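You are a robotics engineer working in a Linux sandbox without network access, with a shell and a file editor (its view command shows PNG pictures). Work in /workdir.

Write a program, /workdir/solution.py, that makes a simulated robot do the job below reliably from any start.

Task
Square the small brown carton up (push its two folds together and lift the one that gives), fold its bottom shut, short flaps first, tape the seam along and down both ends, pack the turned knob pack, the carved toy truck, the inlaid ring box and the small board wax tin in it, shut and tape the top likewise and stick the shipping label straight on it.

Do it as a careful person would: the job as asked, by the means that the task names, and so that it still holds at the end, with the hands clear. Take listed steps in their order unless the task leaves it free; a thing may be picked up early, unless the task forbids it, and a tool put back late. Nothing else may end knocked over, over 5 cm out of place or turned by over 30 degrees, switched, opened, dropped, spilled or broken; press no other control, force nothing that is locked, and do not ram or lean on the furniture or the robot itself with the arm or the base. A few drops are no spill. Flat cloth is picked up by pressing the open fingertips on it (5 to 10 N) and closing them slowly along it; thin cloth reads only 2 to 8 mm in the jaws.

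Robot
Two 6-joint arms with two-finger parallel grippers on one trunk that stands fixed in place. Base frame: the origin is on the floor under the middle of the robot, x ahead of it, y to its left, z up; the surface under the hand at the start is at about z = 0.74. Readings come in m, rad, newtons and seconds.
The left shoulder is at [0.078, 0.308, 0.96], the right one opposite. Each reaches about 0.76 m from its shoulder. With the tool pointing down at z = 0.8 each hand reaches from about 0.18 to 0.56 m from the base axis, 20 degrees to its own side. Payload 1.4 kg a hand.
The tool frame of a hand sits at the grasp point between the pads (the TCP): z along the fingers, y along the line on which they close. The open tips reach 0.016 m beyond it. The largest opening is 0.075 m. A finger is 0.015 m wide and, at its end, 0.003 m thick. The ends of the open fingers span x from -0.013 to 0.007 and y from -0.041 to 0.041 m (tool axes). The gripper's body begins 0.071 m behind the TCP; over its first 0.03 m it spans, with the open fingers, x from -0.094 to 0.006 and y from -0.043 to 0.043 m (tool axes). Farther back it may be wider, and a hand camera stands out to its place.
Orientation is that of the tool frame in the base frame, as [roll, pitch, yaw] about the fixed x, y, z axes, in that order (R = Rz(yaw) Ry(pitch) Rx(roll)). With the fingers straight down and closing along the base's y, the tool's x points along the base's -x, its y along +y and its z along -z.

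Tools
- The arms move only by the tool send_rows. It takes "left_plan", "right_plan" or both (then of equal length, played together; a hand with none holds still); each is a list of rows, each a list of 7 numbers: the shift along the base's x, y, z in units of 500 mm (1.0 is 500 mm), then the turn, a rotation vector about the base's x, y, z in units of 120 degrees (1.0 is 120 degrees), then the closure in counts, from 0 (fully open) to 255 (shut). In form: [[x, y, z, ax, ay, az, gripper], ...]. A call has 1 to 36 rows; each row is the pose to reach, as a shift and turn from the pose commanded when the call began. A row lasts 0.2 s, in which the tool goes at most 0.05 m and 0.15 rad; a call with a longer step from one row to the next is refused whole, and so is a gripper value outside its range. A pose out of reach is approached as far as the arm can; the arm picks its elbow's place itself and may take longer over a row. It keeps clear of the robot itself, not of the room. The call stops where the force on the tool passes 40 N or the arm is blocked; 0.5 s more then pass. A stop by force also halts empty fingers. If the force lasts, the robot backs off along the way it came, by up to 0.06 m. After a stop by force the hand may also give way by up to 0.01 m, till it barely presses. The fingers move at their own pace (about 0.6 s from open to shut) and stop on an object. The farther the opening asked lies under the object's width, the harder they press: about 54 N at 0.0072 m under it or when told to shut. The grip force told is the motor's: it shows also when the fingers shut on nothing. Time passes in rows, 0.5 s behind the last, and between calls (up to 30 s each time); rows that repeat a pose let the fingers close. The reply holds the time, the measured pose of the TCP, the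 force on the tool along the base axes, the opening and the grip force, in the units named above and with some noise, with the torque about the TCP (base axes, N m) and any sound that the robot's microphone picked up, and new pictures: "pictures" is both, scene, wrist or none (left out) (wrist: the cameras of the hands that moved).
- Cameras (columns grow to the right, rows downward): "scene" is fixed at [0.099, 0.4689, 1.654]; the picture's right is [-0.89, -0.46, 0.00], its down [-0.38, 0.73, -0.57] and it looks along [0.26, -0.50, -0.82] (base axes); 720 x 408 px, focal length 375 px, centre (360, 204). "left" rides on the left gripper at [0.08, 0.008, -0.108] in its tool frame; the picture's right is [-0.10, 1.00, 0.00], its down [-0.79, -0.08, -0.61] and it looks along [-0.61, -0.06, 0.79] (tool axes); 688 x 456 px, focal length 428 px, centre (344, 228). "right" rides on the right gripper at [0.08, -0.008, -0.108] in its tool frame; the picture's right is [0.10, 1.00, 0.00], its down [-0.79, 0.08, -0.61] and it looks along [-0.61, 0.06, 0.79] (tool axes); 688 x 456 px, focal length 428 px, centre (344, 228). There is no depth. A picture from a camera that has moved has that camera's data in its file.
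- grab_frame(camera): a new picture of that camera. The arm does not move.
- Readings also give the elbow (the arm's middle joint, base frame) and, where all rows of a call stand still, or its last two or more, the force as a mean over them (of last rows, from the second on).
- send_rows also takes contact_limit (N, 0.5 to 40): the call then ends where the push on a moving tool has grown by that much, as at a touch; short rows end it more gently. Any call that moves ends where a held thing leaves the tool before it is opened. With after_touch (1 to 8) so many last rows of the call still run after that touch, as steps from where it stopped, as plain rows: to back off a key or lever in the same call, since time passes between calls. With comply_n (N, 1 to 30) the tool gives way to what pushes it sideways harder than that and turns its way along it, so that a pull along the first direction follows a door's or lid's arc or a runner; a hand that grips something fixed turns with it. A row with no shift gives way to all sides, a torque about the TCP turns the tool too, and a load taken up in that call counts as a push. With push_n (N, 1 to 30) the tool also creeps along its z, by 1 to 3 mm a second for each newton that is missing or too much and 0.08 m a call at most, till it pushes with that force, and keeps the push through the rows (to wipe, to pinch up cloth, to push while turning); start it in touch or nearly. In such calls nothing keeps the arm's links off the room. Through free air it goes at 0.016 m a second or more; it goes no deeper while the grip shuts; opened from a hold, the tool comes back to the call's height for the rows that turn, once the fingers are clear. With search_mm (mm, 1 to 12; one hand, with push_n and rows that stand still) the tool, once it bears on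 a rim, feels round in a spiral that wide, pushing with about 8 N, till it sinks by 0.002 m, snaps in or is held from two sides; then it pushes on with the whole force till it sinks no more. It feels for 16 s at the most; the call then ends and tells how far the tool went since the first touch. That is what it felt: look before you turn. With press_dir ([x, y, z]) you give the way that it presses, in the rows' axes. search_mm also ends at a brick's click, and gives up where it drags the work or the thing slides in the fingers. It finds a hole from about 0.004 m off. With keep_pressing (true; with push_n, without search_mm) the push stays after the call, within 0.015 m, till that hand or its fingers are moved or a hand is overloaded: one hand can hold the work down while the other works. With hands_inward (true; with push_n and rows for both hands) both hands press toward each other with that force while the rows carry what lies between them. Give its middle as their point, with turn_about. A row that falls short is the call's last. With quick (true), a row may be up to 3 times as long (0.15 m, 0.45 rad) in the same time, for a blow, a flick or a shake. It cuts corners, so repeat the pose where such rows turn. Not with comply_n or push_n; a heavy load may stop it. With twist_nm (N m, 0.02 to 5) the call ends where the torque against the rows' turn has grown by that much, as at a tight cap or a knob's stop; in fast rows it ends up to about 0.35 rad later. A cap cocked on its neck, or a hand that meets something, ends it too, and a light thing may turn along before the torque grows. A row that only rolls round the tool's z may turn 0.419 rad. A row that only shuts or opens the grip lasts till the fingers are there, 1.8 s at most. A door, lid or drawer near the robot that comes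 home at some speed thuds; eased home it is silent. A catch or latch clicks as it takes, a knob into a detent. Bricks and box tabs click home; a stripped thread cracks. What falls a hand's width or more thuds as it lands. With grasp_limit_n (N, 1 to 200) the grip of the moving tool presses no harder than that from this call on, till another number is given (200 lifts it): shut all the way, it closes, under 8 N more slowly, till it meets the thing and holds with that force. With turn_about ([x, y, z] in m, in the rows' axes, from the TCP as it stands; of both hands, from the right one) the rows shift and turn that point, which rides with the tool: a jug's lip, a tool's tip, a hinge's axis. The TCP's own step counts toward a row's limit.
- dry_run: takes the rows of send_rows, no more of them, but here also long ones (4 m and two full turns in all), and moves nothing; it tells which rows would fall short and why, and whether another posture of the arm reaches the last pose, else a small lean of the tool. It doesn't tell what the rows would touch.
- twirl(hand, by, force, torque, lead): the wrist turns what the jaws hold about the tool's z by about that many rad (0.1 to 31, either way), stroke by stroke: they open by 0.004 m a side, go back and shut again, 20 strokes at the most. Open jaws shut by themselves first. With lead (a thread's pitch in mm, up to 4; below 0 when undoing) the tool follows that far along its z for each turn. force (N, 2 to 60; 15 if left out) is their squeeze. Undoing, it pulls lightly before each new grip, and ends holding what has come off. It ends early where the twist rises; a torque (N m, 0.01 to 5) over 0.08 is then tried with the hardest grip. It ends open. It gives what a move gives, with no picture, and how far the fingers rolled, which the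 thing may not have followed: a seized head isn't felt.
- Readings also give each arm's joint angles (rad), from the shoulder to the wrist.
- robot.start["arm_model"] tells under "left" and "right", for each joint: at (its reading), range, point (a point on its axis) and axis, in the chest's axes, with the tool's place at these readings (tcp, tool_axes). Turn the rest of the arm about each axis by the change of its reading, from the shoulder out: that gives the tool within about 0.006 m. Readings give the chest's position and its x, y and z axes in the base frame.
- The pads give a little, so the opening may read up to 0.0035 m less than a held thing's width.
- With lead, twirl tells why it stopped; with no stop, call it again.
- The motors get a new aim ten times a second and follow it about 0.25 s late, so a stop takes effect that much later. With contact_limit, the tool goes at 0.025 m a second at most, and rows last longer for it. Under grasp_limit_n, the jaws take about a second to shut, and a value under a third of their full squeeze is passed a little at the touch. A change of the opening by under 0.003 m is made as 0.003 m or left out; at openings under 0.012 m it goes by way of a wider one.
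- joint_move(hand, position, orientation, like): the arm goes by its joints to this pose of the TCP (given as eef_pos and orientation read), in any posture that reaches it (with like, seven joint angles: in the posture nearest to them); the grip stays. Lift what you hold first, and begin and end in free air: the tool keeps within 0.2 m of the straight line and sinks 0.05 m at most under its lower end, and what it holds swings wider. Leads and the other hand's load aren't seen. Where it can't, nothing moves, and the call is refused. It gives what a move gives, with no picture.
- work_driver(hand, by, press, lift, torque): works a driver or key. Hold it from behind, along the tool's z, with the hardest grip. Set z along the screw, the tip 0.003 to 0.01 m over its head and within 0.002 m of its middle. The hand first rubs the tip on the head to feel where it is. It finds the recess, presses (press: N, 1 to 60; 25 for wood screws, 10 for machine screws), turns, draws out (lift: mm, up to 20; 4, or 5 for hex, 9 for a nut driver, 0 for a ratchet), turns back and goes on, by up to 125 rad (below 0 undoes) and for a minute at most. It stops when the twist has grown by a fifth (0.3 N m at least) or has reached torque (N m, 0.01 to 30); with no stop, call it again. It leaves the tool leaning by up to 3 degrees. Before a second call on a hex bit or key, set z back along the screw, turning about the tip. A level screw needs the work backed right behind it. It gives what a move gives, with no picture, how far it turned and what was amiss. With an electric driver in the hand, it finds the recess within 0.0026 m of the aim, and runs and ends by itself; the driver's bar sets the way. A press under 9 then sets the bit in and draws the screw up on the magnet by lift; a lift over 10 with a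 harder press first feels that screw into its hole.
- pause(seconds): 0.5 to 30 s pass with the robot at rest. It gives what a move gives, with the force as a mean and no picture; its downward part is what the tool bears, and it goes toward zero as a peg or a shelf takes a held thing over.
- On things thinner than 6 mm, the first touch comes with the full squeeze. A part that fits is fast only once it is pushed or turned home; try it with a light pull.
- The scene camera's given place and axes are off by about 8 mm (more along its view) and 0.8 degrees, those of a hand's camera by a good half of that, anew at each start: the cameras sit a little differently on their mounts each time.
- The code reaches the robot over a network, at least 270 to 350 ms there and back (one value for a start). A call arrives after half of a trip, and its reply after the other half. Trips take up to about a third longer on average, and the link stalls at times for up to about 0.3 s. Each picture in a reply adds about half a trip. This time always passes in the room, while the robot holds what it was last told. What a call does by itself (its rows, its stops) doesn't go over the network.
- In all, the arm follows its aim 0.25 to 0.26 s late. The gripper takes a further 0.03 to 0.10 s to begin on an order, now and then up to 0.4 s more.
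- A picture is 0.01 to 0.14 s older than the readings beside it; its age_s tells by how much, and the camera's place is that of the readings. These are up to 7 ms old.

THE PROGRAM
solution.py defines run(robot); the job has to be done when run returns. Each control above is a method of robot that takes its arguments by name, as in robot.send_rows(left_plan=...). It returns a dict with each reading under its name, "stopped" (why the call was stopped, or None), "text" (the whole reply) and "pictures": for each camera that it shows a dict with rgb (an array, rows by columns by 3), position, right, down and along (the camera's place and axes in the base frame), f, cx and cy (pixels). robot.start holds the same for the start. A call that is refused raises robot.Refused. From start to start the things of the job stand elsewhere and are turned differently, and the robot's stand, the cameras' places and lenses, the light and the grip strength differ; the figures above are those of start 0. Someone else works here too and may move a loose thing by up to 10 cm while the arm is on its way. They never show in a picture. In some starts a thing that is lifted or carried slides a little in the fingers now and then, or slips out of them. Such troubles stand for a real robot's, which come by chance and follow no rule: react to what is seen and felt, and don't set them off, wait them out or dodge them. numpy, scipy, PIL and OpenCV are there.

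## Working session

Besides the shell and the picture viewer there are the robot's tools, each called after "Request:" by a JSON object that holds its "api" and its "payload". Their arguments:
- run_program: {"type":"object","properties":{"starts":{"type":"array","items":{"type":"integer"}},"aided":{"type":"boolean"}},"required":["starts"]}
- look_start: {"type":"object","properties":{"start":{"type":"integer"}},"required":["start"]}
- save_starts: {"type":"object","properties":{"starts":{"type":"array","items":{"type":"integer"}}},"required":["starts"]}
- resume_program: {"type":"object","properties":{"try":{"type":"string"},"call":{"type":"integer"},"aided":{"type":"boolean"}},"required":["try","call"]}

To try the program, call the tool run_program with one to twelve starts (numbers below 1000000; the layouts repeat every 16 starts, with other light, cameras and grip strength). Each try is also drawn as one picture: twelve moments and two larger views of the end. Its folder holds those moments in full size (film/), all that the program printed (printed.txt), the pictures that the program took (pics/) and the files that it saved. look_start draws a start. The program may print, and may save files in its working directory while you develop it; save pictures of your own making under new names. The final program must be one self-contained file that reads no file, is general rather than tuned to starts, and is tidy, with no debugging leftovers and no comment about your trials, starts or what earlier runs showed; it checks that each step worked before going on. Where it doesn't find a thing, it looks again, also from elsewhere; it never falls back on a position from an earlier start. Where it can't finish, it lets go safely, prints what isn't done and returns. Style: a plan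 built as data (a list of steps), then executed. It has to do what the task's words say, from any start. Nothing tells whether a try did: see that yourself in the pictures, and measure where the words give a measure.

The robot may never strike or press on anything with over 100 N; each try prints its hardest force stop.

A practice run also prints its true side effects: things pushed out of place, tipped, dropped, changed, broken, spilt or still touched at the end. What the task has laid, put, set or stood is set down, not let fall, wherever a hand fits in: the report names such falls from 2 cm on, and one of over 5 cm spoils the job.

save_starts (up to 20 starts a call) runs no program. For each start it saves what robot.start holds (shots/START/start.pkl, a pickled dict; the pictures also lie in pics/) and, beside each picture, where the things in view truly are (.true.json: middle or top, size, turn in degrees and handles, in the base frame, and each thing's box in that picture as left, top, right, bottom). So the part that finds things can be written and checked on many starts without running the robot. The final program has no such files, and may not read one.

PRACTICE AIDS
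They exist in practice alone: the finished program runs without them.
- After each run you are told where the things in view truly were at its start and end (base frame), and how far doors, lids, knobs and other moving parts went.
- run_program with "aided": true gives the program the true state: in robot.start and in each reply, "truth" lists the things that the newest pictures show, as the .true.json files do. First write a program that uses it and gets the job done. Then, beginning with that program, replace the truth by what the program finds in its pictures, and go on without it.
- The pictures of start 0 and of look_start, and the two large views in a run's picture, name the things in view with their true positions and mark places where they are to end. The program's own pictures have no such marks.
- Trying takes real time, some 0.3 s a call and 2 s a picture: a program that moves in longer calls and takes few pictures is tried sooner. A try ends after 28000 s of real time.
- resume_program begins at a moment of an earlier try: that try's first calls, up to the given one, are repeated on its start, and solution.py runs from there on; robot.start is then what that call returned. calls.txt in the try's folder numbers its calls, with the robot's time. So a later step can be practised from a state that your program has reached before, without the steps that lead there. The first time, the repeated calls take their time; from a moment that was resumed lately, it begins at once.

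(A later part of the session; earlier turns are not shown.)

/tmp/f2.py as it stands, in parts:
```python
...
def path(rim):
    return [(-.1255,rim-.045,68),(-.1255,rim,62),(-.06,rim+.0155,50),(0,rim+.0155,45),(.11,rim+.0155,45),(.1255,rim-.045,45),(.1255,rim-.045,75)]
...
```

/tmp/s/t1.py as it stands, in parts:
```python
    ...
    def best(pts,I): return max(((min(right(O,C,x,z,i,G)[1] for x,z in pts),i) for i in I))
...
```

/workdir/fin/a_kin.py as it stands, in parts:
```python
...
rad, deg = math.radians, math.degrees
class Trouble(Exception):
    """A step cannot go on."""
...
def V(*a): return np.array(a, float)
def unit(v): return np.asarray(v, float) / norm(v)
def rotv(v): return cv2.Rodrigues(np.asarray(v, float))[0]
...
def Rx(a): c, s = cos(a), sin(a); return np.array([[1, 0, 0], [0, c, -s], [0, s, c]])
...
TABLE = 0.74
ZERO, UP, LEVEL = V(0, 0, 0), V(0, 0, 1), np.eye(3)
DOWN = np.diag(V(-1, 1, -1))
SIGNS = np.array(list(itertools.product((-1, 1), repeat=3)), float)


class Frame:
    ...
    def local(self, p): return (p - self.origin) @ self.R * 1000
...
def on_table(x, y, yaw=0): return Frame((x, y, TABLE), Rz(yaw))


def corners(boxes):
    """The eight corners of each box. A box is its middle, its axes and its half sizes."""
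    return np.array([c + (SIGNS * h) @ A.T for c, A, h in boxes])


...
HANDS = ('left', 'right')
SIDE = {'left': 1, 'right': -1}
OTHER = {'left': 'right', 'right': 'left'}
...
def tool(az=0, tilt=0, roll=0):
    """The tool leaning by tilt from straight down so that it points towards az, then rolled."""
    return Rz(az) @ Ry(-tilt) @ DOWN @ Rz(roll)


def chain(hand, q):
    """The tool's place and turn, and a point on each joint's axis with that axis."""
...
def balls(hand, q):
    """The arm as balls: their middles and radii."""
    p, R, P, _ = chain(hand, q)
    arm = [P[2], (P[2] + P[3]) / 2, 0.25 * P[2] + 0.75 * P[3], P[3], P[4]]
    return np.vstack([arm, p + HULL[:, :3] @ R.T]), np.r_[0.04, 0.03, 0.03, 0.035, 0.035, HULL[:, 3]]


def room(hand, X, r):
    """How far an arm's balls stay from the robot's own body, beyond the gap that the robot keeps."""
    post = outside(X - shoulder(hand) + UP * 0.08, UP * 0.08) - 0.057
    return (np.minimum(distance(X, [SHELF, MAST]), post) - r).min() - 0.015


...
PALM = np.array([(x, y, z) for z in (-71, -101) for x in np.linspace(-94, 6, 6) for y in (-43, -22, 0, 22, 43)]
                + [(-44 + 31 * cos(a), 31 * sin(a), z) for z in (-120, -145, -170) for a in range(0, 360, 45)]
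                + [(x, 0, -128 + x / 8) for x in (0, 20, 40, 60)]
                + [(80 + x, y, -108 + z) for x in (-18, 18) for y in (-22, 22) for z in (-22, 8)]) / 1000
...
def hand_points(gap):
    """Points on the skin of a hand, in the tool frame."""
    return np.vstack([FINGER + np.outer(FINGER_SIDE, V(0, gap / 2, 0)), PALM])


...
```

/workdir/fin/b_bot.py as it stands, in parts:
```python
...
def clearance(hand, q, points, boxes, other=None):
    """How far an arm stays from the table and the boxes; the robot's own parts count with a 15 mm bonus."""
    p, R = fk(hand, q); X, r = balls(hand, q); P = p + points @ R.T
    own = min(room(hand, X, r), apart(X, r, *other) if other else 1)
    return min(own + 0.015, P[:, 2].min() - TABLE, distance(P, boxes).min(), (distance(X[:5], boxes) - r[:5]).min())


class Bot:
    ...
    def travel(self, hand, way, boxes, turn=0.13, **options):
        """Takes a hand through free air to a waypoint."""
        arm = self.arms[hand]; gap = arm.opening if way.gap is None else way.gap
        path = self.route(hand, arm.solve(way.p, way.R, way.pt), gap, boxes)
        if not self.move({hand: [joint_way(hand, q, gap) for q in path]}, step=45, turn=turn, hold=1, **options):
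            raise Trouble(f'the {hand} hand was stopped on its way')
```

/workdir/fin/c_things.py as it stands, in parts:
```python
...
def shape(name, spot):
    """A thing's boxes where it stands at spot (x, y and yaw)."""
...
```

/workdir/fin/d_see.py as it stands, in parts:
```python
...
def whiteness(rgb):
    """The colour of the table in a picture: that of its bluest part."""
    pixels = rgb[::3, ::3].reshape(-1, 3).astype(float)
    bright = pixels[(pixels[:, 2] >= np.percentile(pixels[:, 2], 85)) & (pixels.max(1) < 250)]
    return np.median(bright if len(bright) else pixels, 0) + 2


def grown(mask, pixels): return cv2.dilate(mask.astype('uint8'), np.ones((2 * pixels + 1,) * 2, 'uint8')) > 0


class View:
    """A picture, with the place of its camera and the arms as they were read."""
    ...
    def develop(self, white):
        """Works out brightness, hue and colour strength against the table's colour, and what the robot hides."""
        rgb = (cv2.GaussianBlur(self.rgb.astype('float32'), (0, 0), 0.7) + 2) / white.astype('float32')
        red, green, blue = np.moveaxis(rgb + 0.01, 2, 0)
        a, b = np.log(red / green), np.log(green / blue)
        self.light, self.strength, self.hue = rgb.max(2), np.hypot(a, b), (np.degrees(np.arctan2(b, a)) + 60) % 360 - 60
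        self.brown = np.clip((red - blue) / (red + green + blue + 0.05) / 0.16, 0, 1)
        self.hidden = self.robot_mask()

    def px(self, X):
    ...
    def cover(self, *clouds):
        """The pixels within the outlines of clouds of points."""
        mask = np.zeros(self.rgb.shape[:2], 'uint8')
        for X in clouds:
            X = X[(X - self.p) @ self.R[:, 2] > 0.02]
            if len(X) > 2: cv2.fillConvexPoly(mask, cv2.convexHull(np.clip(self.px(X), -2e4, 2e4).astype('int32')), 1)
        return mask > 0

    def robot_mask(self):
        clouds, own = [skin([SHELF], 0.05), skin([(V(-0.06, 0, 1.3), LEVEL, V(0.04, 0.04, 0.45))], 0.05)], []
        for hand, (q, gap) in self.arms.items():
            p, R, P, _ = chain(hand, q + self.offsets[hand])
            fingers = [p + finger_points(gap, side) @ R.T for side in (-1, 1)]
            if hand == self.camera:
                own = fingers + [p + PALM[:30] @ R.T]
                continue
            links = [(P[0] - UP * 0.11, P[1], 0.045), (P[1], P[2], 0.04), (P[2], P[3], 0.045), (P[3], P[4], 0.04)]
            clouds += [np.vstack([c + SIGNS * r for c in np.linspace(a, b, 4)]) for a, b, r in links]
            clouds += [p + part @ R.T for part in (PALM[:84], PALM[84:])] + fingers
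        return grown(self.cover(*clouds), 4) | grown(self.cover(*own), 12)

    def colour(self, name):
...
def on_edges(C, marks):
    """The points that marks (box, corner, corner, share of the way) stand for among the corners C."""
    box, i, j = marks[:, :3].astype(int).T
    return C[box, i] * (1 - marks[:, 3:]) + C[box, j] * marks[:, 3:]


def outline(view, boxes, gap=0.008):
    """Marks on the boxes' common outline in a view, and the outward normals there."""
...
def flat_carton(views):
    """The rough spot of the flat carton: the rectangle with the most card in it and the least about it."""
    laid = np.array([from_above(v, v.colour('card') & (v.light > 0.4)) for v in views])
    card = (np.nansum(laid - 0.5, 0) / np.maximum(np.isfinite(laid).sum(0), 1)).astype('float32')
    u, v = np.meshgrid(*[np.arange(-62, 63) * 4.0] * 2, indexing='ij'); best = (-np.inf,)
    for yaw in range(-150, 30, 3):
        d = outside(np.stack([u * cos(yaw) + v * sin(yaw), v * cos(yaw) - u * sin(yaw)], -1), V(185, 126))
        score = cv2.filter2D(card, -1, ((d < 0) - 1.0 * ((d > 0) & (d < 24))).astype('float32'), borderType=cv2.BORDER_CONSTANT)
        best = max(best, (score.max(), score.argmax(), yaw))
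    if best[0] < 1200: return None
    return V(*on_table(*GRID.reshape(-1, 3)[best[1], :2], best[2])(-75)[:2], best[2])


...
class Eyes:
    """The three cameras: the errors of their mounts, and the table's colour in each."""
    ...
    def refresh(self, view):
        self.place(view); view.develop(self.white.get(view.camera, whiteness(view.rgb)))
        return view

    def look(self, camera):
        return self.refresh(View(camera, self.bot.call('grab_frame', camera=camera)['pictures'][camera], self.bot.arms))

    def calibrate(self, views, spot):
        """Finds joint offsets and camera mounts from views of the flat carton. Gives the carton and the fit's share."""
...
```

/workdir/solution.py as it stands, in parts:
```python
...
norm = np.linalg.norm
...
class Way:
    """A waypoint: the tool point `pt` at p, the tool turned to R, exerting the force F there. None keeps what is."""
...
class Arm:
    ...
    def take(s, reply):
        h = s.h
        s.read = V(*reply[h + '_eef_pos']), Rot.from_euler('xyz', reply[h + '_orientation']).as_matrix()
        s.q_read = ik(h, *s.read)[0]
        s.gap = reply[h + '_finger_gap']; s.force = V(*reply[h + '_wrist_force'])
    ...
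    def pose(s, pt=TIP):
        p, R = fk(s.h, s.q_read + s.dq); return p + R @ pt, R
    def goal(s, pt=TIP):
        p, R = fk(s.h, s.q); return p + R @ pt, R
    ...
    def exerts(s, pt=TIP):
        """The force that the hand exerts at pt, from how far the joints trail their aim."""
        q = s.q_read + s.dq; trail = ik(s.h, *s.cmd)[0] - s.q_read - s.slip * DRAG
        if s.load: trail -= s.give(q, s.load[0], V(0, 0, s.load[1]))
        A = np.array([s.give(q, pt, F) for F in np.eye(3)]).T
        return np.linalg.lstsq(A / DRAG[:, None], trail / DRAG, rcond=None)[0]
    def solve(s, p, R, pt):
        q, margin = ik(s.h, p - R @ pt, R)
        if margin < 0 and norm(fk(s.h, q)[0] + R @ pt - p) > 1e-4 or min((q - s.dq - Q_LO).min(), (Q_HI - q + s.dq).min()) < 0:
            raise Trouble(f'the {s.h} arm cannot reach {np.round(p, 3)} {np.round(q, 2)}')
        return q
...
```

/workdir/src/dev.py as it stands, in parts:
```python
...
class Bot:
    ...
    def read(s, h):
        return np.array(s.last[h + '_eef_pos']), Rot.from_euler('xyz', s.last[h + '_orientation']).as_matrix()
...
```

View /workdir/pics/a.png

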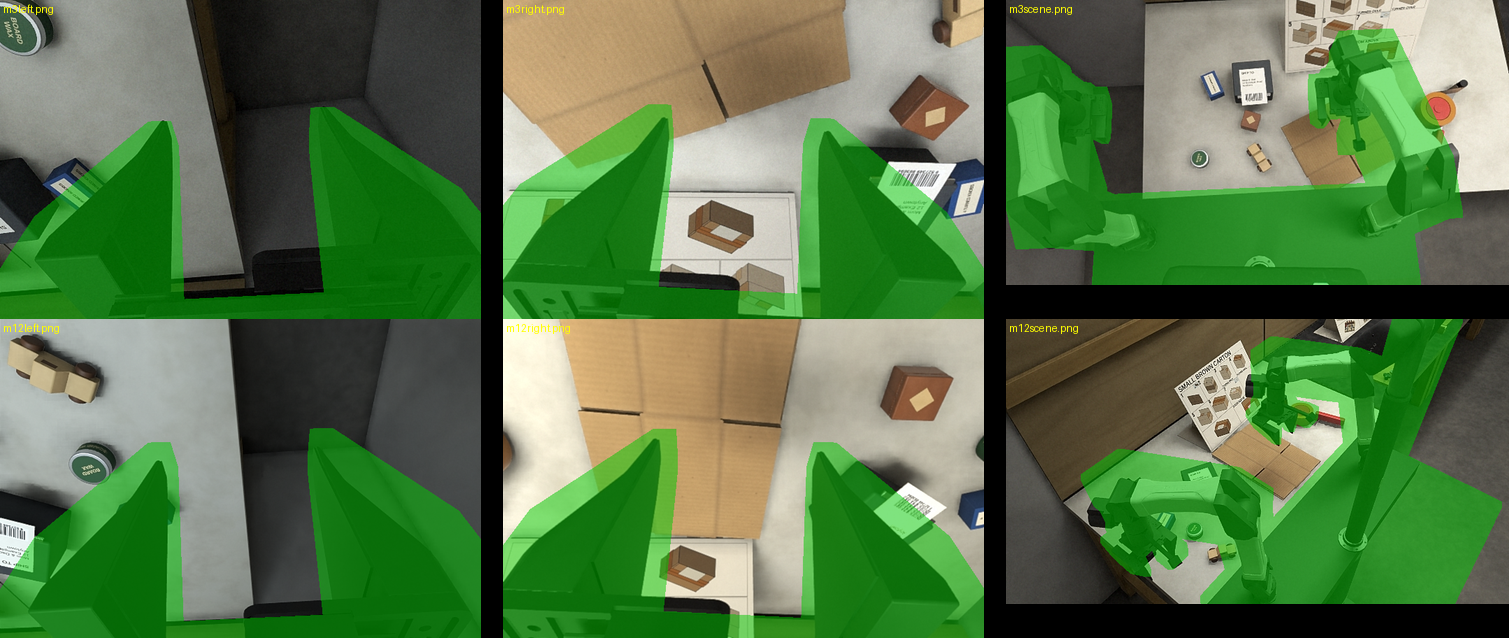

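```bash
cd /workdir; python3 - <<'E'
s=open('fin/d_see.py').read()
s=s.replace("""            links = [(P[0] - UP * 0.11, P[1], 0.045), (P[1], P[2], 0.04), (P[2], P[3], 0.045), (P[3], P[4], 0.04)]
            clouds += [np.vstack([c + SIGNS * r for c in np.linspace(a, b, 4)]) for a, b, r in links]
            clouds += [p + part @ R.T for part in (PALM[:84], PALM[84:])] + fingers
        return grown(self.cover(*clouds), 4) | grown(self.cover(*own), 12)
""","""            links = [(P[0] - UP * 0.11, P[1], 0.05), (P[1], P[2], 0.045), (P[2], P[3], 0.05), (P[3], P[4], 0.045)]
            clouds += [np.vstack([c + BALL * r for c in np.linspace(a, b, 4)]) for a, b, r in links]
            clouds += [p + part @ R.T for part in (PALM[:84], PALM[84:88], PALM[88:])] + fingers
        mask = grown(self.cover(*clouds), 4) | grown(self.cover(*own), 12)
        mask[380:] |= bool(own)
        return mask
""").replace("own = fingers + [p + PALM[:30] @ R.T]","own = fingers")
open('fin/d_see.py','w').write(s)
s=open('fin/a_kin.py').read()
s=s.replace("repeat=3)), float)\n","repeat=3)), float)\nBALL = np.array([unit(v) for v in itertools.product((-1, 0, 1), repeat=3) if any(v)])\n")
open('fin/a_kin.py','w').write(s)
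E
cat > fin/f_job.py <<'E'
# ---------------------------------------------------------------- the job's state

REST = {'left': Way(V(0.26, 0.40, 0.99), tool(25, 10), pt=ZERO), 'right': Way(V(0.26, -0.44, 0.99), tool(-30, 10), pt=ZERO)}
CAMERA_AT = {hand: V(0.08, 0.008 * SIDE[hand], -0.108) for hand in HANDS}


def camera_axes(hand):
    """A hand camera's right, down and along in the tool frame, as columns."""
    along, down = unit((-0.61, -0.06 * SIDE[hand], 0.79)), V(-0.79, -0.08 * SIDE[hand], -0.61)
    right = unit(np.cross(down, along))
    return np.c_[right, np.cross(along, right), along]


def watching(hand, eye, target, roll):
    """The waypoint that puts a hand's camera at eye, with target above the fingers in its picture."""
    along = unit(target - eye); down = rotv(along * rad(roll)) @ unit(np.cross(along, np.cross(V(1, 0, 0), along)))
    R = np.c_[np.cross(down, along), down, along] @ Rx(-13) @ camera_axes(hand).T
    return Way(eye, R, 75, pt=CAMERA_AT[hand])


class Job(Bot):
    """The robot, its cameras and what it knows of the table."""

    def __init__(self, robot):
        super().__init__(robot)
        self.eyes = Eyes(self)
        self.carton, self.spots = None, {}      # spots: x, y and yaw of each thing that stands on the table
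        self.near, self.side = 0.35, 0.3        # the table's near edge (x) and left edge (y)

    def boxes(self, *without):
        """What stands on the table, as boxes."""
        things = [box for name, spot in self.spots.items() if name not in without for box in shape(name, spot)]
        return things + ([] if 'carton' in without else self.carton.boxes())

    def rest(self, *hands, boxes=None):
        for hand in hands or HANDS:
            if norm(self.arms[hand].goal(ZERO).p - REST[hand].p) > 0.03:
                self.travel(hand, REST[hand], boxes or self.boxes())

    def viewpoints(self, hand, targets, boxes, reach=(0.27, 0.42)):
        """One viewpoint on each target, in postures that differ as much as they can, in a short order."""
        points, other = hand_points(0.075), balls(OTHER[hand], self.arms[OTHER[hand]].q)
        chosen = []
        for target in targets:
            fine = []
            for _ in range(600):
                slant = unit(V(*self.rng.normal(size=2) * 0.55, 1))
                way = watching(hand, target + slant * self.rng.uniform(*reach), target, self.rng.uniform(-180, 180))
                q, margin = way.solve(hand)
                if margin > 0.15 and slant[2] > 0.6 and clearance(hand, q, points, boxes, other) > 0.035:
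                    fine.append((min([norm((q - c) * V(1.5, 1.5, 1.5, 1, 1, 0.6)) for c, _ in chosen] + [9]), q, way))
                    if len(fine) == 25: break
            if fine: chosen.append(max(fine, key=lambda f: f[0])[1:])
        q = self.arms[hand].q
        while chosen:
            q, way = chosen.pop(int(np.argmin([abs(c - q).max() for c, _ in chosen])))
            yield way

    def snap(self, hand, way, boxes):
        """Goes to a viewpoint and takes that hand's picture."""
        self.travel(hand, way, boxes)
        return self.eyes.look(hand)


UNEXPLORED = [(V(0.5, 0, TABLE), LEVEL, V(0.4, 1, 0.09)), (V(0.86, -0.3, TABLE), LEVEL, V(0.3, 0.4, 0.4)),
              (V(0.4, 0.9, 1), LEVEL, V(1, 0.33, 1)), (V(0.4, -1, 1), LEVEL, V(1, 0.28, 1))]
OVERVIEW = {'left': [(0.27, 0.2), (0.5, 0.25), (0.52, 0.05)], 'right': [(0.45, -0.5), (0.64, -0.3), (0.24, -0.35)]}
CARTON_MARKS = {'left': [(-70, -70), (-70, 70), (-40, 0), (0, -60), (0, 60), (-70, 0)],
                'right': [(-50, -70), (-50, 70), (200, -70), (200, 70), (75, 0), (150, 0)]}


def survey(job):
    """Looks at the table from many postures, and calibrates arms and cameras on the flat carton."""
    job.rest(boxes=UNEXPLORED)
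    views = [job.eyes.look('scene')]
    for hand in ('right', 'left'):
        targets = [V(x, y, TABLE) for x, y in OVERVIEW[hand]]
        views += [job.snap(hand, way, UNEXPLORED) for way in job.viewpoints(hand, targets, UNEXPLORED, (0.36, 0.48))]
        spot = flat_carton(views)
        if spot is None: raise Trouble('the flat carton is not to be seen')
        targets = [on_table(*spot)(*mark) for mark in CARTON_MARKS[hand]]
        views += [job.snap(hand, way, UNEXPLORED) for way in job.viewpoints(hand, targets, UNEXPLORED)]
        job.rest(hand, boxes=UNEXPLORED)
    job.views = views
    job.carton, share = job.eyes.calibrate(views, spot)
    print(share)

E
cat > src/devtail.py <<'E'

# ======== dev
import pickle, time
def fmt(v, k=0): return '[' + ' '.join(f'{x:.{k}f}' for x in v) + ']'
def _slim(v):
    w = copy.copy(v)
    for k in ('light', 'strength', 'hue', 'brown', 'hidden'): vars(w).pop(k, None)
    return w
class Dev(Job):
    n = 0; T = {}; trace = False; shots = []
    def call(s, name, **a):
        r = Job.call(s, name, **a); s.n += 1
        if r.get('truth'): s.T = {**s.T, **{t['name'].replace('small brown ', ''): t for t in r['truth']}}
        if r.get('stopped') or 'out of reach' in r.get('text', ''): print(f'  #{s.n} NOTE', str(r['stopped'])[:90], [l[:120] for l in r['text'].split('\n') if 'reach' in l])
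        s.heard = [l for l in r.get('text', '').split('\n') if l.startswith('heard')]
        if s.heard and not s.trace: print(f'  #{s.n}', *s.heard)
        return r
    def move(s, ways, **k):
        ok = Job.move(s, ways, **k)
        if s.trace and not any(w.joints for ws in ways.values() for w in (ws if isinstance(ws, list) else [ws])): s.say({h: (w[-1] if isinstance(w, list) else w).pt for h, w in ways.items()})
        return ok
    def say(s, pts):
        o = f'#{s.n}'; at = s.carton.frame
        for h, pt in pts.items():
            a = s.arms[h]; o += f" {h[0]}{fmt(at.local(a.pose(pt)[0]))} F{fmt(a.exerts(pt) @ at.R)}" + (f' g{a.gap:.0f}' if 0.5 < a.gap < 73 else '')
        print(o, s.state(), *s.heard)
    def state(s):
        T = s.T
        o = ' '.join(f"{''.join(w[0] for w in n.split()[1:-1])}{'W' if 'wall' in n else ''}={t['now']:.0f}" for n, t in sorted(T.items()) if 'now' in t and abs(t['now']) >= 1.5 and n not in ('carton back wall', 'carton right wall') and (s.carton.lower.min() < 45 or 'bottom' not in n))
        if 'carton' in T: o += f" c{fmt(V(*T['carton']['centre']) * 1000)}{T['carton']['yaw']:.0f}/{T['carton']['tilt']}"
        return o
def _enc(o):
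    if isinstance(o, (Arm, Eyes, Carton, Frame, Way, View)): return ('@', type(o).__name__, {k: _enc(v) for k, v in vars(_slim(o) if isinstance(o, View) else o).items() if k != 'bot'})
    if isinstance(o, dict): return {k: _enc(v) for k, v in o.items()}
    if isinstance(o, (list, tuple)): return type(o)(map(_enc, o))
    return o
def _dec(o):
    if isinstance(o, tuple) and len(o) == 3 and isinstance(o[0], str) and o[0] == '@':
        x = object.__new__(globals()[o[1]]); vars(x).update(_dec(o[2])); return x
    if isinstance(o, dict): return {k: _dec(v) for k, v in o.items()}
    if isinstance(o, (list, tuple)): return type(o)(map(_dec, o))
    return o
def save_state(job, path, views=False):
    pickle.dump(_enc({k: v for k, v in vars(job).items() if k not in ('robot', 'reply', 'left', 'right', 'trace') and (views or k != 'views')}), open(path, 'wb'))
def load_state(path, robot=None):
    job = Dev(robot) if robot else object.__new__(Dev)
    vars(job).update(_dec(pickle.load(open(path, 'rb')))); job.eyes.bot = job; job.left, job.right = job.arms['left'], job.arms['right']
    if robot:
        for a in job.arms.values(): a.take(robot.start)
    return job
def run(robot):
    import traceback
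    job = load_state(f'/workdir/runs/{RESUME}/s{FIRST}.pkl', robot) if RESUME else Dev(robot)
    for k, (what, step, *args) in enumerate(PLAN):
        if not FIRST <= k <= LAST: continue
        job.trace = k in TRACE; t = time.process_time()
        try: step(job, *args)
        except Exception as e:
            print(f'FAILED {k} {what} #{job.n}:', e if isinstance(e, Trouble) else traceback.format_exc()[-900:]); save_state(job, 'fail.pkl', True); return
        save_state(job, f's{k + 1}.pkl', k == 0); vars(job).pop('views', None)
        print(f'{k} {what} #{job.n} t{job.reply.get("time_s", 0):.0f} cpu{time.process_time() - t:.0f}', job.state() if job.trace else '')
E
cat > tools/b.sh <<'E'
#!/bin/bash
# b.sh FIRST LAST TRACE [resume run] [extra file]
cd /workdir; cat fin/*.py src/devtail.py $5 > solution.py; echo "FIRST, LAST, TRACE, RESUME = $1, $2, [$3], '$4'" >> solution.py; python3 -m py_compile solution.py
E
chmod +x tools/b.sh
cat > fin/z_plan.py <<'E'
PLAN = [('survey', survey)]
E
cat > tools/dry2.py <<'E'
# ideal robot, pictures repeated: catches slips in the code
import sys,pickle,numpy as np,os,time
from scipy.spatial.transform import Rotation as Rot
class R:
    Refused=KeyError
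    def __init__(s,st): s.start=st; s.st=dict(st,stopped=None,text='')
    def send_rows(s,**k):
        for h in('left','right'):
            if h+'_plan' in k:
                P=np.array(k[h+'_plan']);assert len(P)<=36
                s.st[h+'_eef_pos']=np.array(s.st[h+'_eef_pos'])+P[-1,:3]*0.5
                s.st[h+'_orientation']=(Rot.from_rotvec(P[-1,3:6]*np.radians(120))*Rot.from_euler('xyz',s.st[h+'_orientation'])).as_euler('xyz')
        s.st['time_s']+=len(P)*0.2+0.9
        return dict(s.st)
    def grab_frame(s,**k): return dict(s.st)
    def pause(s,**k): return dict(s.st)
if __name__=='__main__':
    os.chdir('/tmp');g={};exec(open('/workdir/solution.py').read(),g)
    for k in sys.argv[1:]: g['run'](R(pickle.load(open(f'/workdir/shots/{k}/start.pkl','rb'))))
E
tools/b.sh 0 0; sed -i 's/^    job.carton, share = job.eyes.calibrate(views, spot)/    job.spot=spot; return/' solution.py; time python3 tools/dry2.py 0 3 4 10 14
```

```text
0 survey #42 t96 cpu5 
0 survey #44 t102 cpu3 
0 survey #39 t86 cpu3 
0 survey #42 t93 cpu3 
0 survey #43 t94 cpu3 
real	0m17.459s
user	0m16.724s
sys	0m0.510s
```

```bash
cd /workdir; tools/b.sh 0 0
```

```text
(no output)
```

Request:
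{"api": "run_program", "payload": {"starts": [0,3,10,12], "aided": true}}

```text
start 0: the program ran to its end; ended at 33 s after 14 calls; force stops 0; side effects: none; picture: runs/062_start0/film.png
truly, at the start (base frame, m): small brown carton middle [0.506, -0.221, 0.742], turned -89.0 degrees; turned knob pack middle [0.447, 0.208, 0.758], turned -175.0 degrees; small brown carton inside top [0.461, -0.222, 0.818], turned -89.0 degrees; carved toy truck middle [0.492, 0.017, 0.759], turned 97.0 degrees; inlaid ring box middle [0.363, -0.055, 0.759], turned -13.0 degrees; small board wax tin middle [0.323, 0.085, 0.755], turned -37.0 degrees; shipping label middle [0.594, 0.043, 0.815], turned -102.0 degrees; small brown carton left bottom flap middle [0.42, -0.188, 0.748], turned to 0.0 degrees (shut 90.0, open 0.0); small brown carton front bottom flap middle [0.417, -0.223, 0.742], turned to 0.0 degrees (shut 90.0, open 0.0); small brown carton left wall middle [0.505, -0.186, 0.748], turned to 2.0 degrees (shut 90.0, open 0.0); small brown carton back bottom flap middle [0.42, -0.373, 0.751], turned to 0.0 degrees (shut 90.0, open 0.0); small brown carton back wall middle [0.509, -0.371, 0.751], turned to 178.0 degrees (shut 90.0, open 0.0); small brown carton left top flap middle [0.59, -0.184, 0.748], turned to 0.0 degrees (shut 90.0, open 0.0); small brown carton front top flap middle [0.595, -0.219, 0.742], turned to 0.0 degrees (shut 90.0, open 0.0); small brown carton back top flap middle [0.598, -0.369, 0.751], turned to 0.0 degrees (shut 90.0, open 0.0); label feeder middle [0.619, 0.038, 0.777], turned -102.0 degrees
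truly, at the end (base frame, m): small brown carton middle [0.506, -0.221, 0.742], turned -89.0 degrees; turned knob pack middle [0.447, 0.208, 0.758], turned -175.0 degrees; small brown carton inside top [0.461, -0.222, 0.818], turned -89.0 degrees; carved toy truck middle [0.492, 0.017, 0.759], turned 97.0 degrees; inlaid ring box middle [0.363, -0.055, 0.759], turned -13.0 degrees; small board wax tin middle [0.323, 0.085, 0.755], turned -37.0 degrees; shipping label middle [0.594, 0.043, 0.815], turned -102.0 degrees; label feeder middle [0.619, 0.038, 0.777], turned -102.0 degrees; small brown carton left wall middle [0.505, -0.186, 0.748], turned to 2.0 degrees (shut 90.0, open 0.0); small brown carton left bottom flap middle [0.42, -0.188, 0.748], turned to 0.0 degrees (shut 90.0, open 0.0); small brown carton left top flap middle [0.59, -0.184, 0.748], turned to 0.0 degrees (shut 90.0, open 0.0); small brown carton front bottom flap middle [0.417, -0.223, 0.742], turned to 0.0 degrees (shut 90.0, open 0.0); small brown carton front top flap middle [0.595, -0.219, 0.742], turned to 0.0 degrees (shut 90.0, open 0.0); small brown carton back wall middle [0.509, -0.371, 0.751], turned to 178.0 degrees (shut 90.0, open 0.0); small brown carton back bottom flap middle [0.42, -0.373, 0.751], turned to 0.0 degrees (shut 90.0, open 0.0); small brown carton back top flap middle [0.598, -0.369, 0.751], turned to 0.0 degrees (shut 90.0, open 0.0)
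truly, parts that move: small brown carton left bottom flap turns from 90 (shut) to 0 (open) degrees: 0 at the start, 0 to 0 on the way, 0 at the end; small brown carton front bottom flap turns from 90 (shut) to 0 (open) degrees: 0 at the start, 0 to 0 on the way, 0 at the end; small brown carton left wall turns from 90 (shut) to 0 (open) degrees: 2 at the start, 2 to 2 on the way, 2 at the end; small brown carton back bottom flap turns from 90 (shut) to 0 (open) degrees: 0 at the start, 0 to 0 on the way, 0 at the end; small brown carton back wall turns from 90 (shut) to 0 (open) degrees: 178 at the start, 178 to 178 on the way, 178 at the end; small brown carton left top flap turns from 90 (shut) to 0 (open) degrees: 0 at the start, 0 to 0 on the way, 0 at the end; small brown carton front top flap turns from 90 (shut) to 0 (open) degrees: 0 at the start, 0 to 0 on the way, 0 at the end; small brown carton back top flap turns from 90 (shut) to 0 (open) degrees: 0 at the start, 0 to 0 on the way, 0 at the end
FAILED 0 survey #14: the right hand finds no free way

start 3: the program ran to its end; ended at 43 s after 17 calls; force stops 0; side effects: none; picture: runs/062_start3/film.png
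truly, at the start (base frame, m): turned knob pack middle [0.52, 0.119, 0.758], turned -159.0 degrees; small brown carton inside top [0.262, -0.26, 0.818], turned -66.0 degrees; carved toy truck middle [0.278, -0.017, 0.759], turned 30.0 degrees; inlaid ring box middle [0.394, 0.002, 0.759], turned -19.0 degrees; small board wax tin middle [0.284, 0.165, 0.755], turned -17.0 degrees; shipping label middle [0.488, -0.011, 0.815], turned -88.0 degrees; small brown carton left wall middle [0.288, -0.209, 0.748], turned to 2.0 degrees (shut 90.0, open 0.0); small brown carton left top flap middle [0.365, -0.174, 0.748], turned to 0.0 degrees (shut 90.0, open 0.0); small brown carton front top flap middle [0.383, -0.205, 0.742], turned to 0.0 degrees (shut 90.0, open 0.0); small brown carton left bottom flap middle [0.21, -0.244, 0.748], turned to 0.0 degrees (shut 90.0, open 0.0); small brown carton front bottom flap middle [0.221, -0.278, 0.742], turned to 0.0 degrees (shut 90.0, open 0.0); small brown carton back wall middle [0.364, -0.378, 0.751], turned to 178.0 degrees (shut 90.0, open 0.0); small brown carton back top flap middle [0.445, -0.341, 0.751], turned to 0.0 degrees (shut 90.0, open 0.0); small brown carton back bottom flap middle [0.283, -0.414, 0.751], turned to 0.0 degrees (shut 90.0, open 0.0); label feeder middle [0.514, -0.01, 0.777], turned -88.0 degrees; carton leaflet middle [0.665, -0.323, 0.873], turned -87.0 degrees
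truly, at the end (base frame, m): small brown carton middle [0.302, -0.241, 0.742], turned -66.0 degrees; turned knob pack middle [0.52, 0.119, 0.758], turned -159.0 degrees; small brown carton inside top [0.262, -0.26, 0.818], turned -66.0 degrees; carved toy truck middle [0.278, -0.017, 0.759], turned 30.0 degrees; inlaid ring box middle [0.394, 0.002, 0.759], turned -19.0 degrees; small board wax tin middle [0.284, 0.165, 0.755], turned -17.0 degrees; shipping label middle [0.488, -0.011, 0.815], turned -88.0 degrees; small brown carton back bottom flap middle [0.283, -0.414, 0.751], turned to 0.0 degrees (shut 90.0, open 0.0); small brown carton right bottom flap middle [0.301, -0.445, 0.744], turned to -0.0 degrees (shut 90.0, open 0.0); small brown carton front bottom flap middle [0.221, -0.278, 0.742], turned to 0.0 degrees (shut 90.0, open 0.0); small brown carton left bottom flap middle [0.21, -0.244, 0.748], turned to 0.0 degrees (shut 90.0, open 0.0); small brown carton back wall middle [0.364, -0.378, 0.751], turned to 178.0 degrees (shut 90.0, open 0.0); red tape gun middle [0.356, -0.57, 0.769], turned -21.0 degrees; small brown carton left wall middle [0.288, -0.209, 0.748], turned to 2.0 degrees (shut 90.0, open 0.0); small brown carton back top flap middle [0.445, -0.341, 0.751], turned to 0.0 degrees (shut 90.0, open 0.0); small brown carton front top flap middle [0.383, -0.205, 0.742], turned to 0.0 degrees (shut 90.0, open 0.0)
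truly, parts that move: small brown carton left wall turns from 90 (shut) to 0 (open) degrees: 2 at the start, 2 to 2 on the way, 2 at the end; small brown carton left top flap turns from 90 (shut) to 0 (open) degrees: 0 at the start, 0 to 0 on the way, 0 at the end; small brown carton front top flap turns from 90 (shut) to 0 (open) degrees: 0 at the start, 0 to 0 on the way, 0 at the end; small brown carton left bottom flap turns from 90 (shut) to 0 (open) degrees: 0 at the start, 0 to 0 on the way, 0 at the end; small brown carton front bottom flap turns from 90 (shut) to 0 (open) degrees: 0 at the start, 0 to 0 on the way, 0 at the end; small brown carton back wall turns from 90 (shut) to 0 (open) degrees: 178 at the start, 178 to 178 on the way, 178 at the end; small brown carton back top flap turns from 90 (shut) to 0 (open) degrees: 0 at the start, 0 to 0 on the way, 0 at the end; small brown carton back bottom flap turns from 90 (shut) to 0 (open) degrees: 0 at the start, 0 to 0 on the way, 0 at the end
  #17 NOTE None ["right hand out of reach, approached as far as the arm can: row 15 (row 15: the arm would meet the robot's body; short by"]
FAILED 0 survey #17: the right hand was stopped on its way

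start 10: the program ran to its end; ended at 27 s after 10 calls; force stops 0; side effects: none; picture: runs/062_start10/film.png
truly, at the start (base frame, m): small brown carton middle [0.448, -0.163, 0.742], turned 2.0 degrees; turned knob pack middle [0.471, 0.086, 0.758], turned -10.0 degrees; small brown carton inside top [0.45, -0.208, 0.818], turned 2.0 degrees; carved toy truck middle [0.35, 0.192, 0.759], turned -113.0 degrees; inlaid ring box middle [0.432, 0.17, 0.759], turned 179.0 degrees; small board wax tin middle [0.433, 0.332, 0.755], turned -27.0 degrees; shipping label middle [0.592, 0.081, 0.815], turned -125.0 degrees; small brown carton left wall middle [0.413, -0.165, 0.748], turned to 2.0 degrees (shut 90.0, open 0.0); small brown carton left top flap middle [0.409, -0.08, 0.748], turned to 0.0 degrees (shut 90.0, open 0.0); small brown carton left bottom flap middle [0.416, -0.249, 0.748], turned to 0.0 degrees (shut 90.0, open 0.0); small brown carton front top flap middle [0.444, -0.074, 0.742], turned to 0.0 degrees (shut 90.0, open 0.0); small brown carton front bottom flap middle [0.451, -0.252, 0.742], turned to 0.0 degrees (shut 90.0, open 0.0); label feeder middle [0.613, 0.066, 0.777], turned -125.0 degrees; red tape gun middle [0.459, -0.375, 0.769], turned 2.0 degrees; small brown carton back wall middle [0.597, -0.157, 0.751], turned to 178.0 degrees (shut 90.0, open 0.0); small brown carton back top flap middle [0.594, -0.068, 0.751], turned to 0.0 degrees (shut 90.0, open 0.0)
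truly, at the end (base frame, m): small brown carton middle [0.448, -0.163, 0.742], turned 2.0 degrees; turned knob pack middle [0.471, 0.086, 0.758], turned -10.0 degrees; small brown carton inside top [0.45, -0.208, 0.818], turned 2.0 degrees; carved toy truck middle [0.35, 0.192, 0.759], turned -113.0 degrees; inlaid ring box middle [0.432, 0.17, 0.759], turned 179.0 degrees; small board wax tin middle [0.433, 0.332, 0.755], turned -27.0 degrees; shipping label middle [0.592, 0.081, 0.815], turned -125.0 degrees; small brown carton left bottom flap middle [0.416, -0.249, 0.748], turned to 0.0 degrees (shut 90.0, open 0.0); small brown carton front bottom flap middle [0.451, -0.252, 0.742], turned to 0.0 degrees (shut 90.0, open 0.0); red tape gun middle [0.459, -0.375, 0.769], turned 2.0 degrees; small brown carton left wall middle [0.413, -0.165, 0.748], turned to 2.0 degrees (shut 90.0, open 0.0); small brown carton left top flap middle [0.409, -0.08, 0.748], turned to 0.0 degrees (shut 90.0, open 0.0); small brown carton front top flap middle [0.444, -0.074, 0.742], turned to 0.0 degrees (shut 90.0, open 0.0); small brown carton back bottom flap middle [0.601, -0.245, 0.751], turned to 0.0 degrees (shut 90.0, open 0.0); small brown carton back wall middle [0.597, -0.157, 0.751], turned to 178.0 degrees (shut 90.0, open 0.0); small brown carton back top flap middle [0.594, -0.068, 0.751], turned to 0.0 degrees (shut 90.0, open 0.0)
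truly, parts that move: small brown carton left wall turns from 90 (shut) to 0 (open) degrees: 2 at the start, 2 to 2 on the way, 2 at the end; small brown carton left top flap turns from 90 (shut) to 0 (open) degrees: 0 at the start, 0 to 0 on the way, 0 at the end; small brown carton left bottom flap turns from 90 (shut) to 0 (open) degrees: 0 at the start, 0 to 0 on the way, 0 at the end; small brown carton front top flap turns from 90 (shut) to 0 (open) degrees: 0 at the start, 0 to 0 on the way, 0 at the end; small brown carton front bottom flap turns from 90 (shut) to 0 (open) degrees: 0 at the start, 0 to 0 on the way, 0 at the end; small brown carton back wall turns from 90 (shut) to 0 (open) degrees: 178 at the start, 178 to 178 on the way, 178 at the end; small brown carton back top flap turns from 90 (shut) to 0 (open) degrees: 0 at the start, 0 to 0 on the way, 0 at the end; small brown carton back bottom flap turns from 90 (shut) to 0 (open) degrees: 0 at the start, 0 to 0 on the way, 0 at the end
FAILED 0 survey #10: the flat carton is not to be seen

start 12: the program ran to its end; ended at 112 s after 44 calls; force stops 0; side effects: none; picture: runs/062_start12/film.png
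truly, at the start (base frame, m): turned knob pack middle [0.512, 0.284, 0.758], turned 112.0 degrees; small brown carton inside top [0.361, -0.237, 0.818], turned -1.0 degrees; carved toy truck middle [0.283, 0.24, 0.759], turned 55.0 degrees; inlaid ring box middle [0.346, 0.079, 0.759], turned -87.0 degrees; small board wax tin middle [0.411, 0.236, 0.755], turned -77.0 degrees; shipping label middle [0.503, 0.093, 0.815], turned -118.0 degrees; small brown carton left top flap middle [0.328, -0.107, 0.748], turned to 0.0 degrees (shut 90.0, open 0.0); small brown carton left wall middle [0.327, -0.192, 0.748], turned to 2.0 degrees (shut 90.0, open 0.0); small brown carton front top flap middle [0.363, -0.104, 0.742], turned to 0.0 degrees (shut 90.0, open 0.0); small brown carton left bottom flap middle [0.326, -0.277, 0.748], turned to 0.0 degrees (shut 90.0, open 0.0); small brown carton front bottom flap middle [0.361, -0.282, 0.742], turned to 0.0 degrees (shut 90.0, open 0.0); small brown carton back top flap middle [0.513, -0.106, 0.751], turned to 0.0 degrees (shut 90.0, open 0.0); small brown carton back wall middle [0.512, -0.195, 0.751], turned to 178.0 degrees (shut 90.0, open 0.0); small brown carton back bottom flap middle [0.511, -0.284, 0.751], turned to 0.0 degrees (shut 90.0, open 0.0); label feeder middle [0.526, 0.081, 0.777], turned -118.0 degrees; red tape gun middle [0.429, -0.498, 0.769], turned 14.0 degrees
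truly, at the end (base frame, m): small brown carton middle [0.362, -0.193, 0.742], turned -1.0 degrees; small brown carton inside top [0.361, -0.237, 0.818], turned -1.0 degrees; carved toy truck middle [0.283, 0.24, 0.759], turned 55.0 degrees; inlaid ring box middle [0.346, 0.079, 0.759], turned -87.0 degrees; small board wax tin middle [0.411, 0.236, 0.755], turned -77.0 degrees; shipping label middle [0.503, 0.093, 0.815], turned -118.0 degrees; red tape gun middle [0.429, -0.498, 0.769], turned 14.0 degrees; small brown carton left bottom flap middle [0.326, -0.277, 0.748], turned to 0.0 degrees (shut 90.0, open 0.0); small brown carton front bottom flap middle [0.361, -0.282, 0.742], turned to 0.0 degrees (shut 90.0, open 0.0); small brown carton left wall middle [0.327, -0.192, 0.748], turned to 2.0 degrees (shut 90.0, open 0.0); small brown carton back bottom flap middle [0.511, -0.284, 0.751], turned to 0.0 degrees (shut 90.0, open 0.0); small brown carton left top flap middle [0.328, -0.107, 0.748], turned to 0.0 degrees (shut 90.0, open 0.0); small brown carton back wall middle [0.512, -0.195, 0.751], turned to 178.0 degrees (shut 90.0, open 0.0); small brown carton front top flap middle [0.363, -0.104, 0.742], turned to 0.0 degrees (shut 90.0, open 0.0)
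truly, parts that move: small brown carton left top flap turns from 90 (shut) to 0 (open) degrees: 0 at the start, 0 to 0 on the way, 0 at the end; small brown carton left wall turns from 90 (shut) to 0 (open) degrees: 2 at the start, 2 to 2 on the way, 2 at the end; small brown carton front top flap turns from 90 (shut) to 0 (open) degrees: 0 at the start, 0 to 0 on the way, 0 at the end; small brown carton left bottom flap turns from 90 (shut) to 0 (open) degrees: 0 at the start, 0 to 0 on the way, 0 at the end; small brown carton front bottom flap turns from 90 (shut) to 0 (open) degrees: 0 at the start, 0 to 0 on the way, 0 at the end; small brown carton back top flap turns from 90 (shut) to 0 (open) degrees: 0 at the start, 0 to 0 on the way, 0 at the end; small brown carton back wall turns from 90 (shut) to 0 (open) degrees: 178 at the start, 178 to 178 on the way, 178 at the end; small brown carton back bottom flap turns from 90 (shut) to 0 (open) degrees: 0 at the start, 0 to 0 on the way, 0 at the end
0.8160828025477707
0 survey #44 t112 cpu9
```

```bash
cd /workdir; ls runs/062_start10/pics | head -20; cat > tools/L.py <<'E'
import glob,sys,os
sys.path.insert(0,'/workdir/tools')
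exec(''.join(open(f).read() for f in sorted(glob.glob('/workdir/fin/*.py'))+['/workdir/src/devtail.py']))
def save(ims,cols,scale=1,name='a'):
    ims=[cv2.resize(np.ascontiguousarray(i),None,fx=scale,fy=scale,interpolation=cv2.INTER_AREA) for i in ims];h=max(i.shape[0] for i in ims);w=max(i.shape[1] for i in ims)
    S=np.zeros((h*-(-len(ims)//cols),w*cols,3),'uint8')
    for k,i in enumerate(ims):S[k//cols*h:k//cols*h+i.shape[0],k%cols*w:k%cols*w+i.shape[1]]=i
    cv2.imwrite(f'/workdir/pics/{name}.png',S[...,::-1])
def drawn(v,boxes,im=None,col=(255,0,255)):
    im=v.rgb.copy() if im is None else im;m,n=outline(v,boxes,0.004)
    if len(m):
        for u in v.px(on_edges(corners(boxes),m)):
            x,y=np.round(u).astype(int)
            if 0<=y<im.shape[0] and 0<=x<im.shape[1]:im[y,x]=col
    return im
E
python3 - <<'E'
exec(open('/workdir/tools/L.py').read())
for r in('062_start3','062_start0'):
    j=load_state(f'runs/{r}/fail.pkl');a=j.right;print(np.round(np.degrees(a.q)),np.round(a.pose()[0],3),np.round(chain('right',a.q)[2][2:5],3).tolist(),room('right',*balls('right',a.q)))
j=load_state('runs/062_start12/s1.pkl');print(j.carton.spot,j.T['carton'],[np.round(np.degrees(a.offset),1) for a in j.arms.values()])
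save([drawn(j.eyes.refresh(v),j.carton.boxes()) for v in j.views],5,0.55)
E
```

```text
000_left.json
000_left.png
000_right.json
000_right.png
000_scene.json
000_scene.png
004_scene.json
004_scene.png
006_right.json
006_right.png
009_right.json
009_right.png
013_right.json
013_right.png
[-113.   17.  138.   69.   43.   10.] [ 0.152 -0.438  0.906] [[0.021, -0.39, 1.212], [-0.04, -0.534, 1.015], [-0.02, -0.487, 0.962]] 0.04175857777628876
[ 51.  53.  69.  64. 149. -89.] [ 0.486 -0.057  0.911] [[0.205, -0.121, 1.119], [0.356, 0.066, 1.042], [0.352, 0.061, 0.969]] 0.1682264934908324
[ 0.35541916 -0.18894868 -0.19927928] {'name': 'small brown carton', 'centre': [0.362, -0.193, 0.742], 'size': [0.22, 0.101, 0.004], 'yaw': -1.0, 'tilt': 0, 'foot_top_z': [0.74, 0.743]} [array([-0.3, -0. ,  1.3, -0. , -0. ,  0.2]), array([ 0.3, -0.7,  0.9, -0.3, -1.1,  0.7])]
```

View /workdir/pics/a.png

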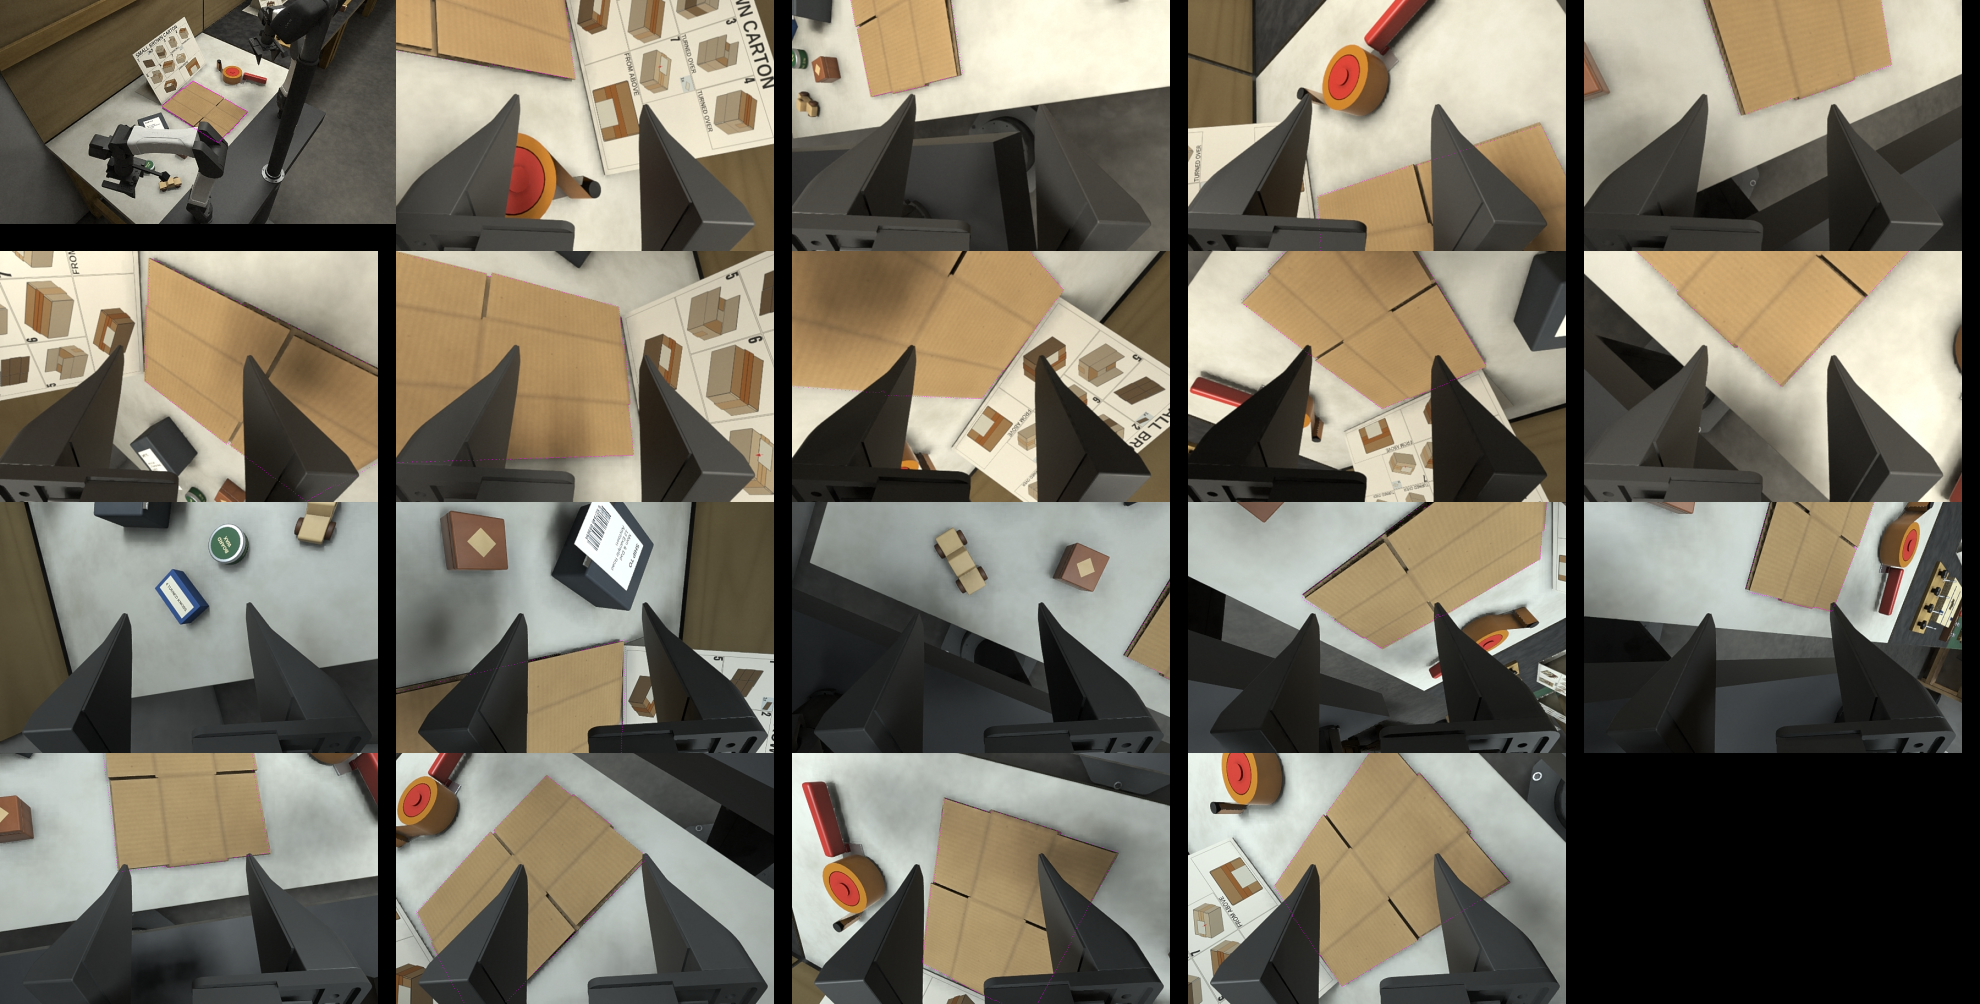

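```bash
cd /workdir; python3 - <<'E'
s=open('fin/d_see.py').read()
s=s.replace('''    return np.median(bright if len(bright) else pixels, 0) + 2
''','''    white = np.median(bright if len(bright) else pixels, 0) + 2
    return white / white.max()
''').replace('''white.astype('float32')
        red''','''white.astype('float32')
        self.hidden = self.robot_mask()
        rgb /= np.percentile(rgb.max(2)[~self.hidden], 88)
        red''').replace('''0.16, 0, 1)
        self.hidden = self.robot_mask()
''','''0.16, 0, 1)
''')
s=s.replace('''    if best[0] < 1200''','''    if best[0] < 800''')
open('fin/d_see.py','w').write(s)
s=open('fin/f_job.py').read()
s=s.replace('''                if margin > 0.15 and slant[2] > 0.6 and clearance''','''                ordinary = margin > 0.2 and slant[2] > 0.6 and chain(hand, q)[2][3:, 0].min() > 0.14 and abs(q[4] - math.pi / 2) < 0.9
                if ordinary and clearance''')
s=s.replace('''        while chosen:
            q, way = chosen.pop(int(np.argmin([abs(c - q).max() for c, _ in chosen])))
            yield way

    def snap(self, hand, way, boxes):
        """Goes to a viewpoint and takes that hand's picture."""
        self.travel(hand, way, boxes)
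        return self.eyes.look(hand)
''','''        while chosen:
            q, way = chosen.pop(int(np.argmin([abs(c - q).max() for c, _ in chosen])))
            yield way

    def tour(self, hand, targets, boxes, reach=(0.27, 0.42)):
        """Takes a hand's picture of each target that it can get a view of."""
        for way in self.viewpoints(hand, targets, boxes, reach):
            try: self.travel(hand, way, boxes)
            except Trouble: continue
            yield self.eyes.look(hand)
''').replace("def viewpoints(self, hand, targets, boxes, reach=(0.27, 0.42)):","def viewpoints(self, hand, targets, boxes, reach):")
a=s.index("    job.rest(boxes=UNEXPLORED)")
s=s[:a]+'''    first = [job.eyes.refresh(View(camera, job.robot.start['pictures'][camera], job.arms)) for camera in ('scene', 'right')]
    job.rest(boxes=UNEXPLORED)
    views = job.views = [job.eyes.look('scene')]
    spot = flat_carton(first + views)
    for hand in ('right', 'left'):
        views += job.tour(hand, [V(x, y, TABLE) for x, y in OVERVIEW[hand]], UNEXPLORED, (0.36, 0.48))
        if spot is None: spot = flat_carton(views)
        if spot is None: raise Trouble('the flat carton is not to be seen')
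        views += job.tour(hand, [on_table(*spot)(*mark) for mark in CARTON_MARKS[hand]], UNEXPLORED)
        job.rest(hand, boxes=UNEXPLORED)
    job.rough = spot
    job.carton, share = job.eyes.calibrate(views, spot)
    print(share)

'''
open('fin/f_job.py','w').write(s)
E
tools/b.sh 0 0; cp solution.py /tmp/sol.py; sed -i 's/^    job.carton, share = job.eyes.calibrate(views, spot)/    print(len(views)); return/' solution.py; python3 tools/dry2.py 0 3 4 10 14; cp /tmp/sol.py solution.py
```

```text
18
0 survey #41 t83 cpu3 
18
0 survey #41 t86 cpu3 
15
0 survey #35 t73 cpu3 
17
0 survey #40 t84 cpu3 
18
0 survey #41 t80 cpu2 
```

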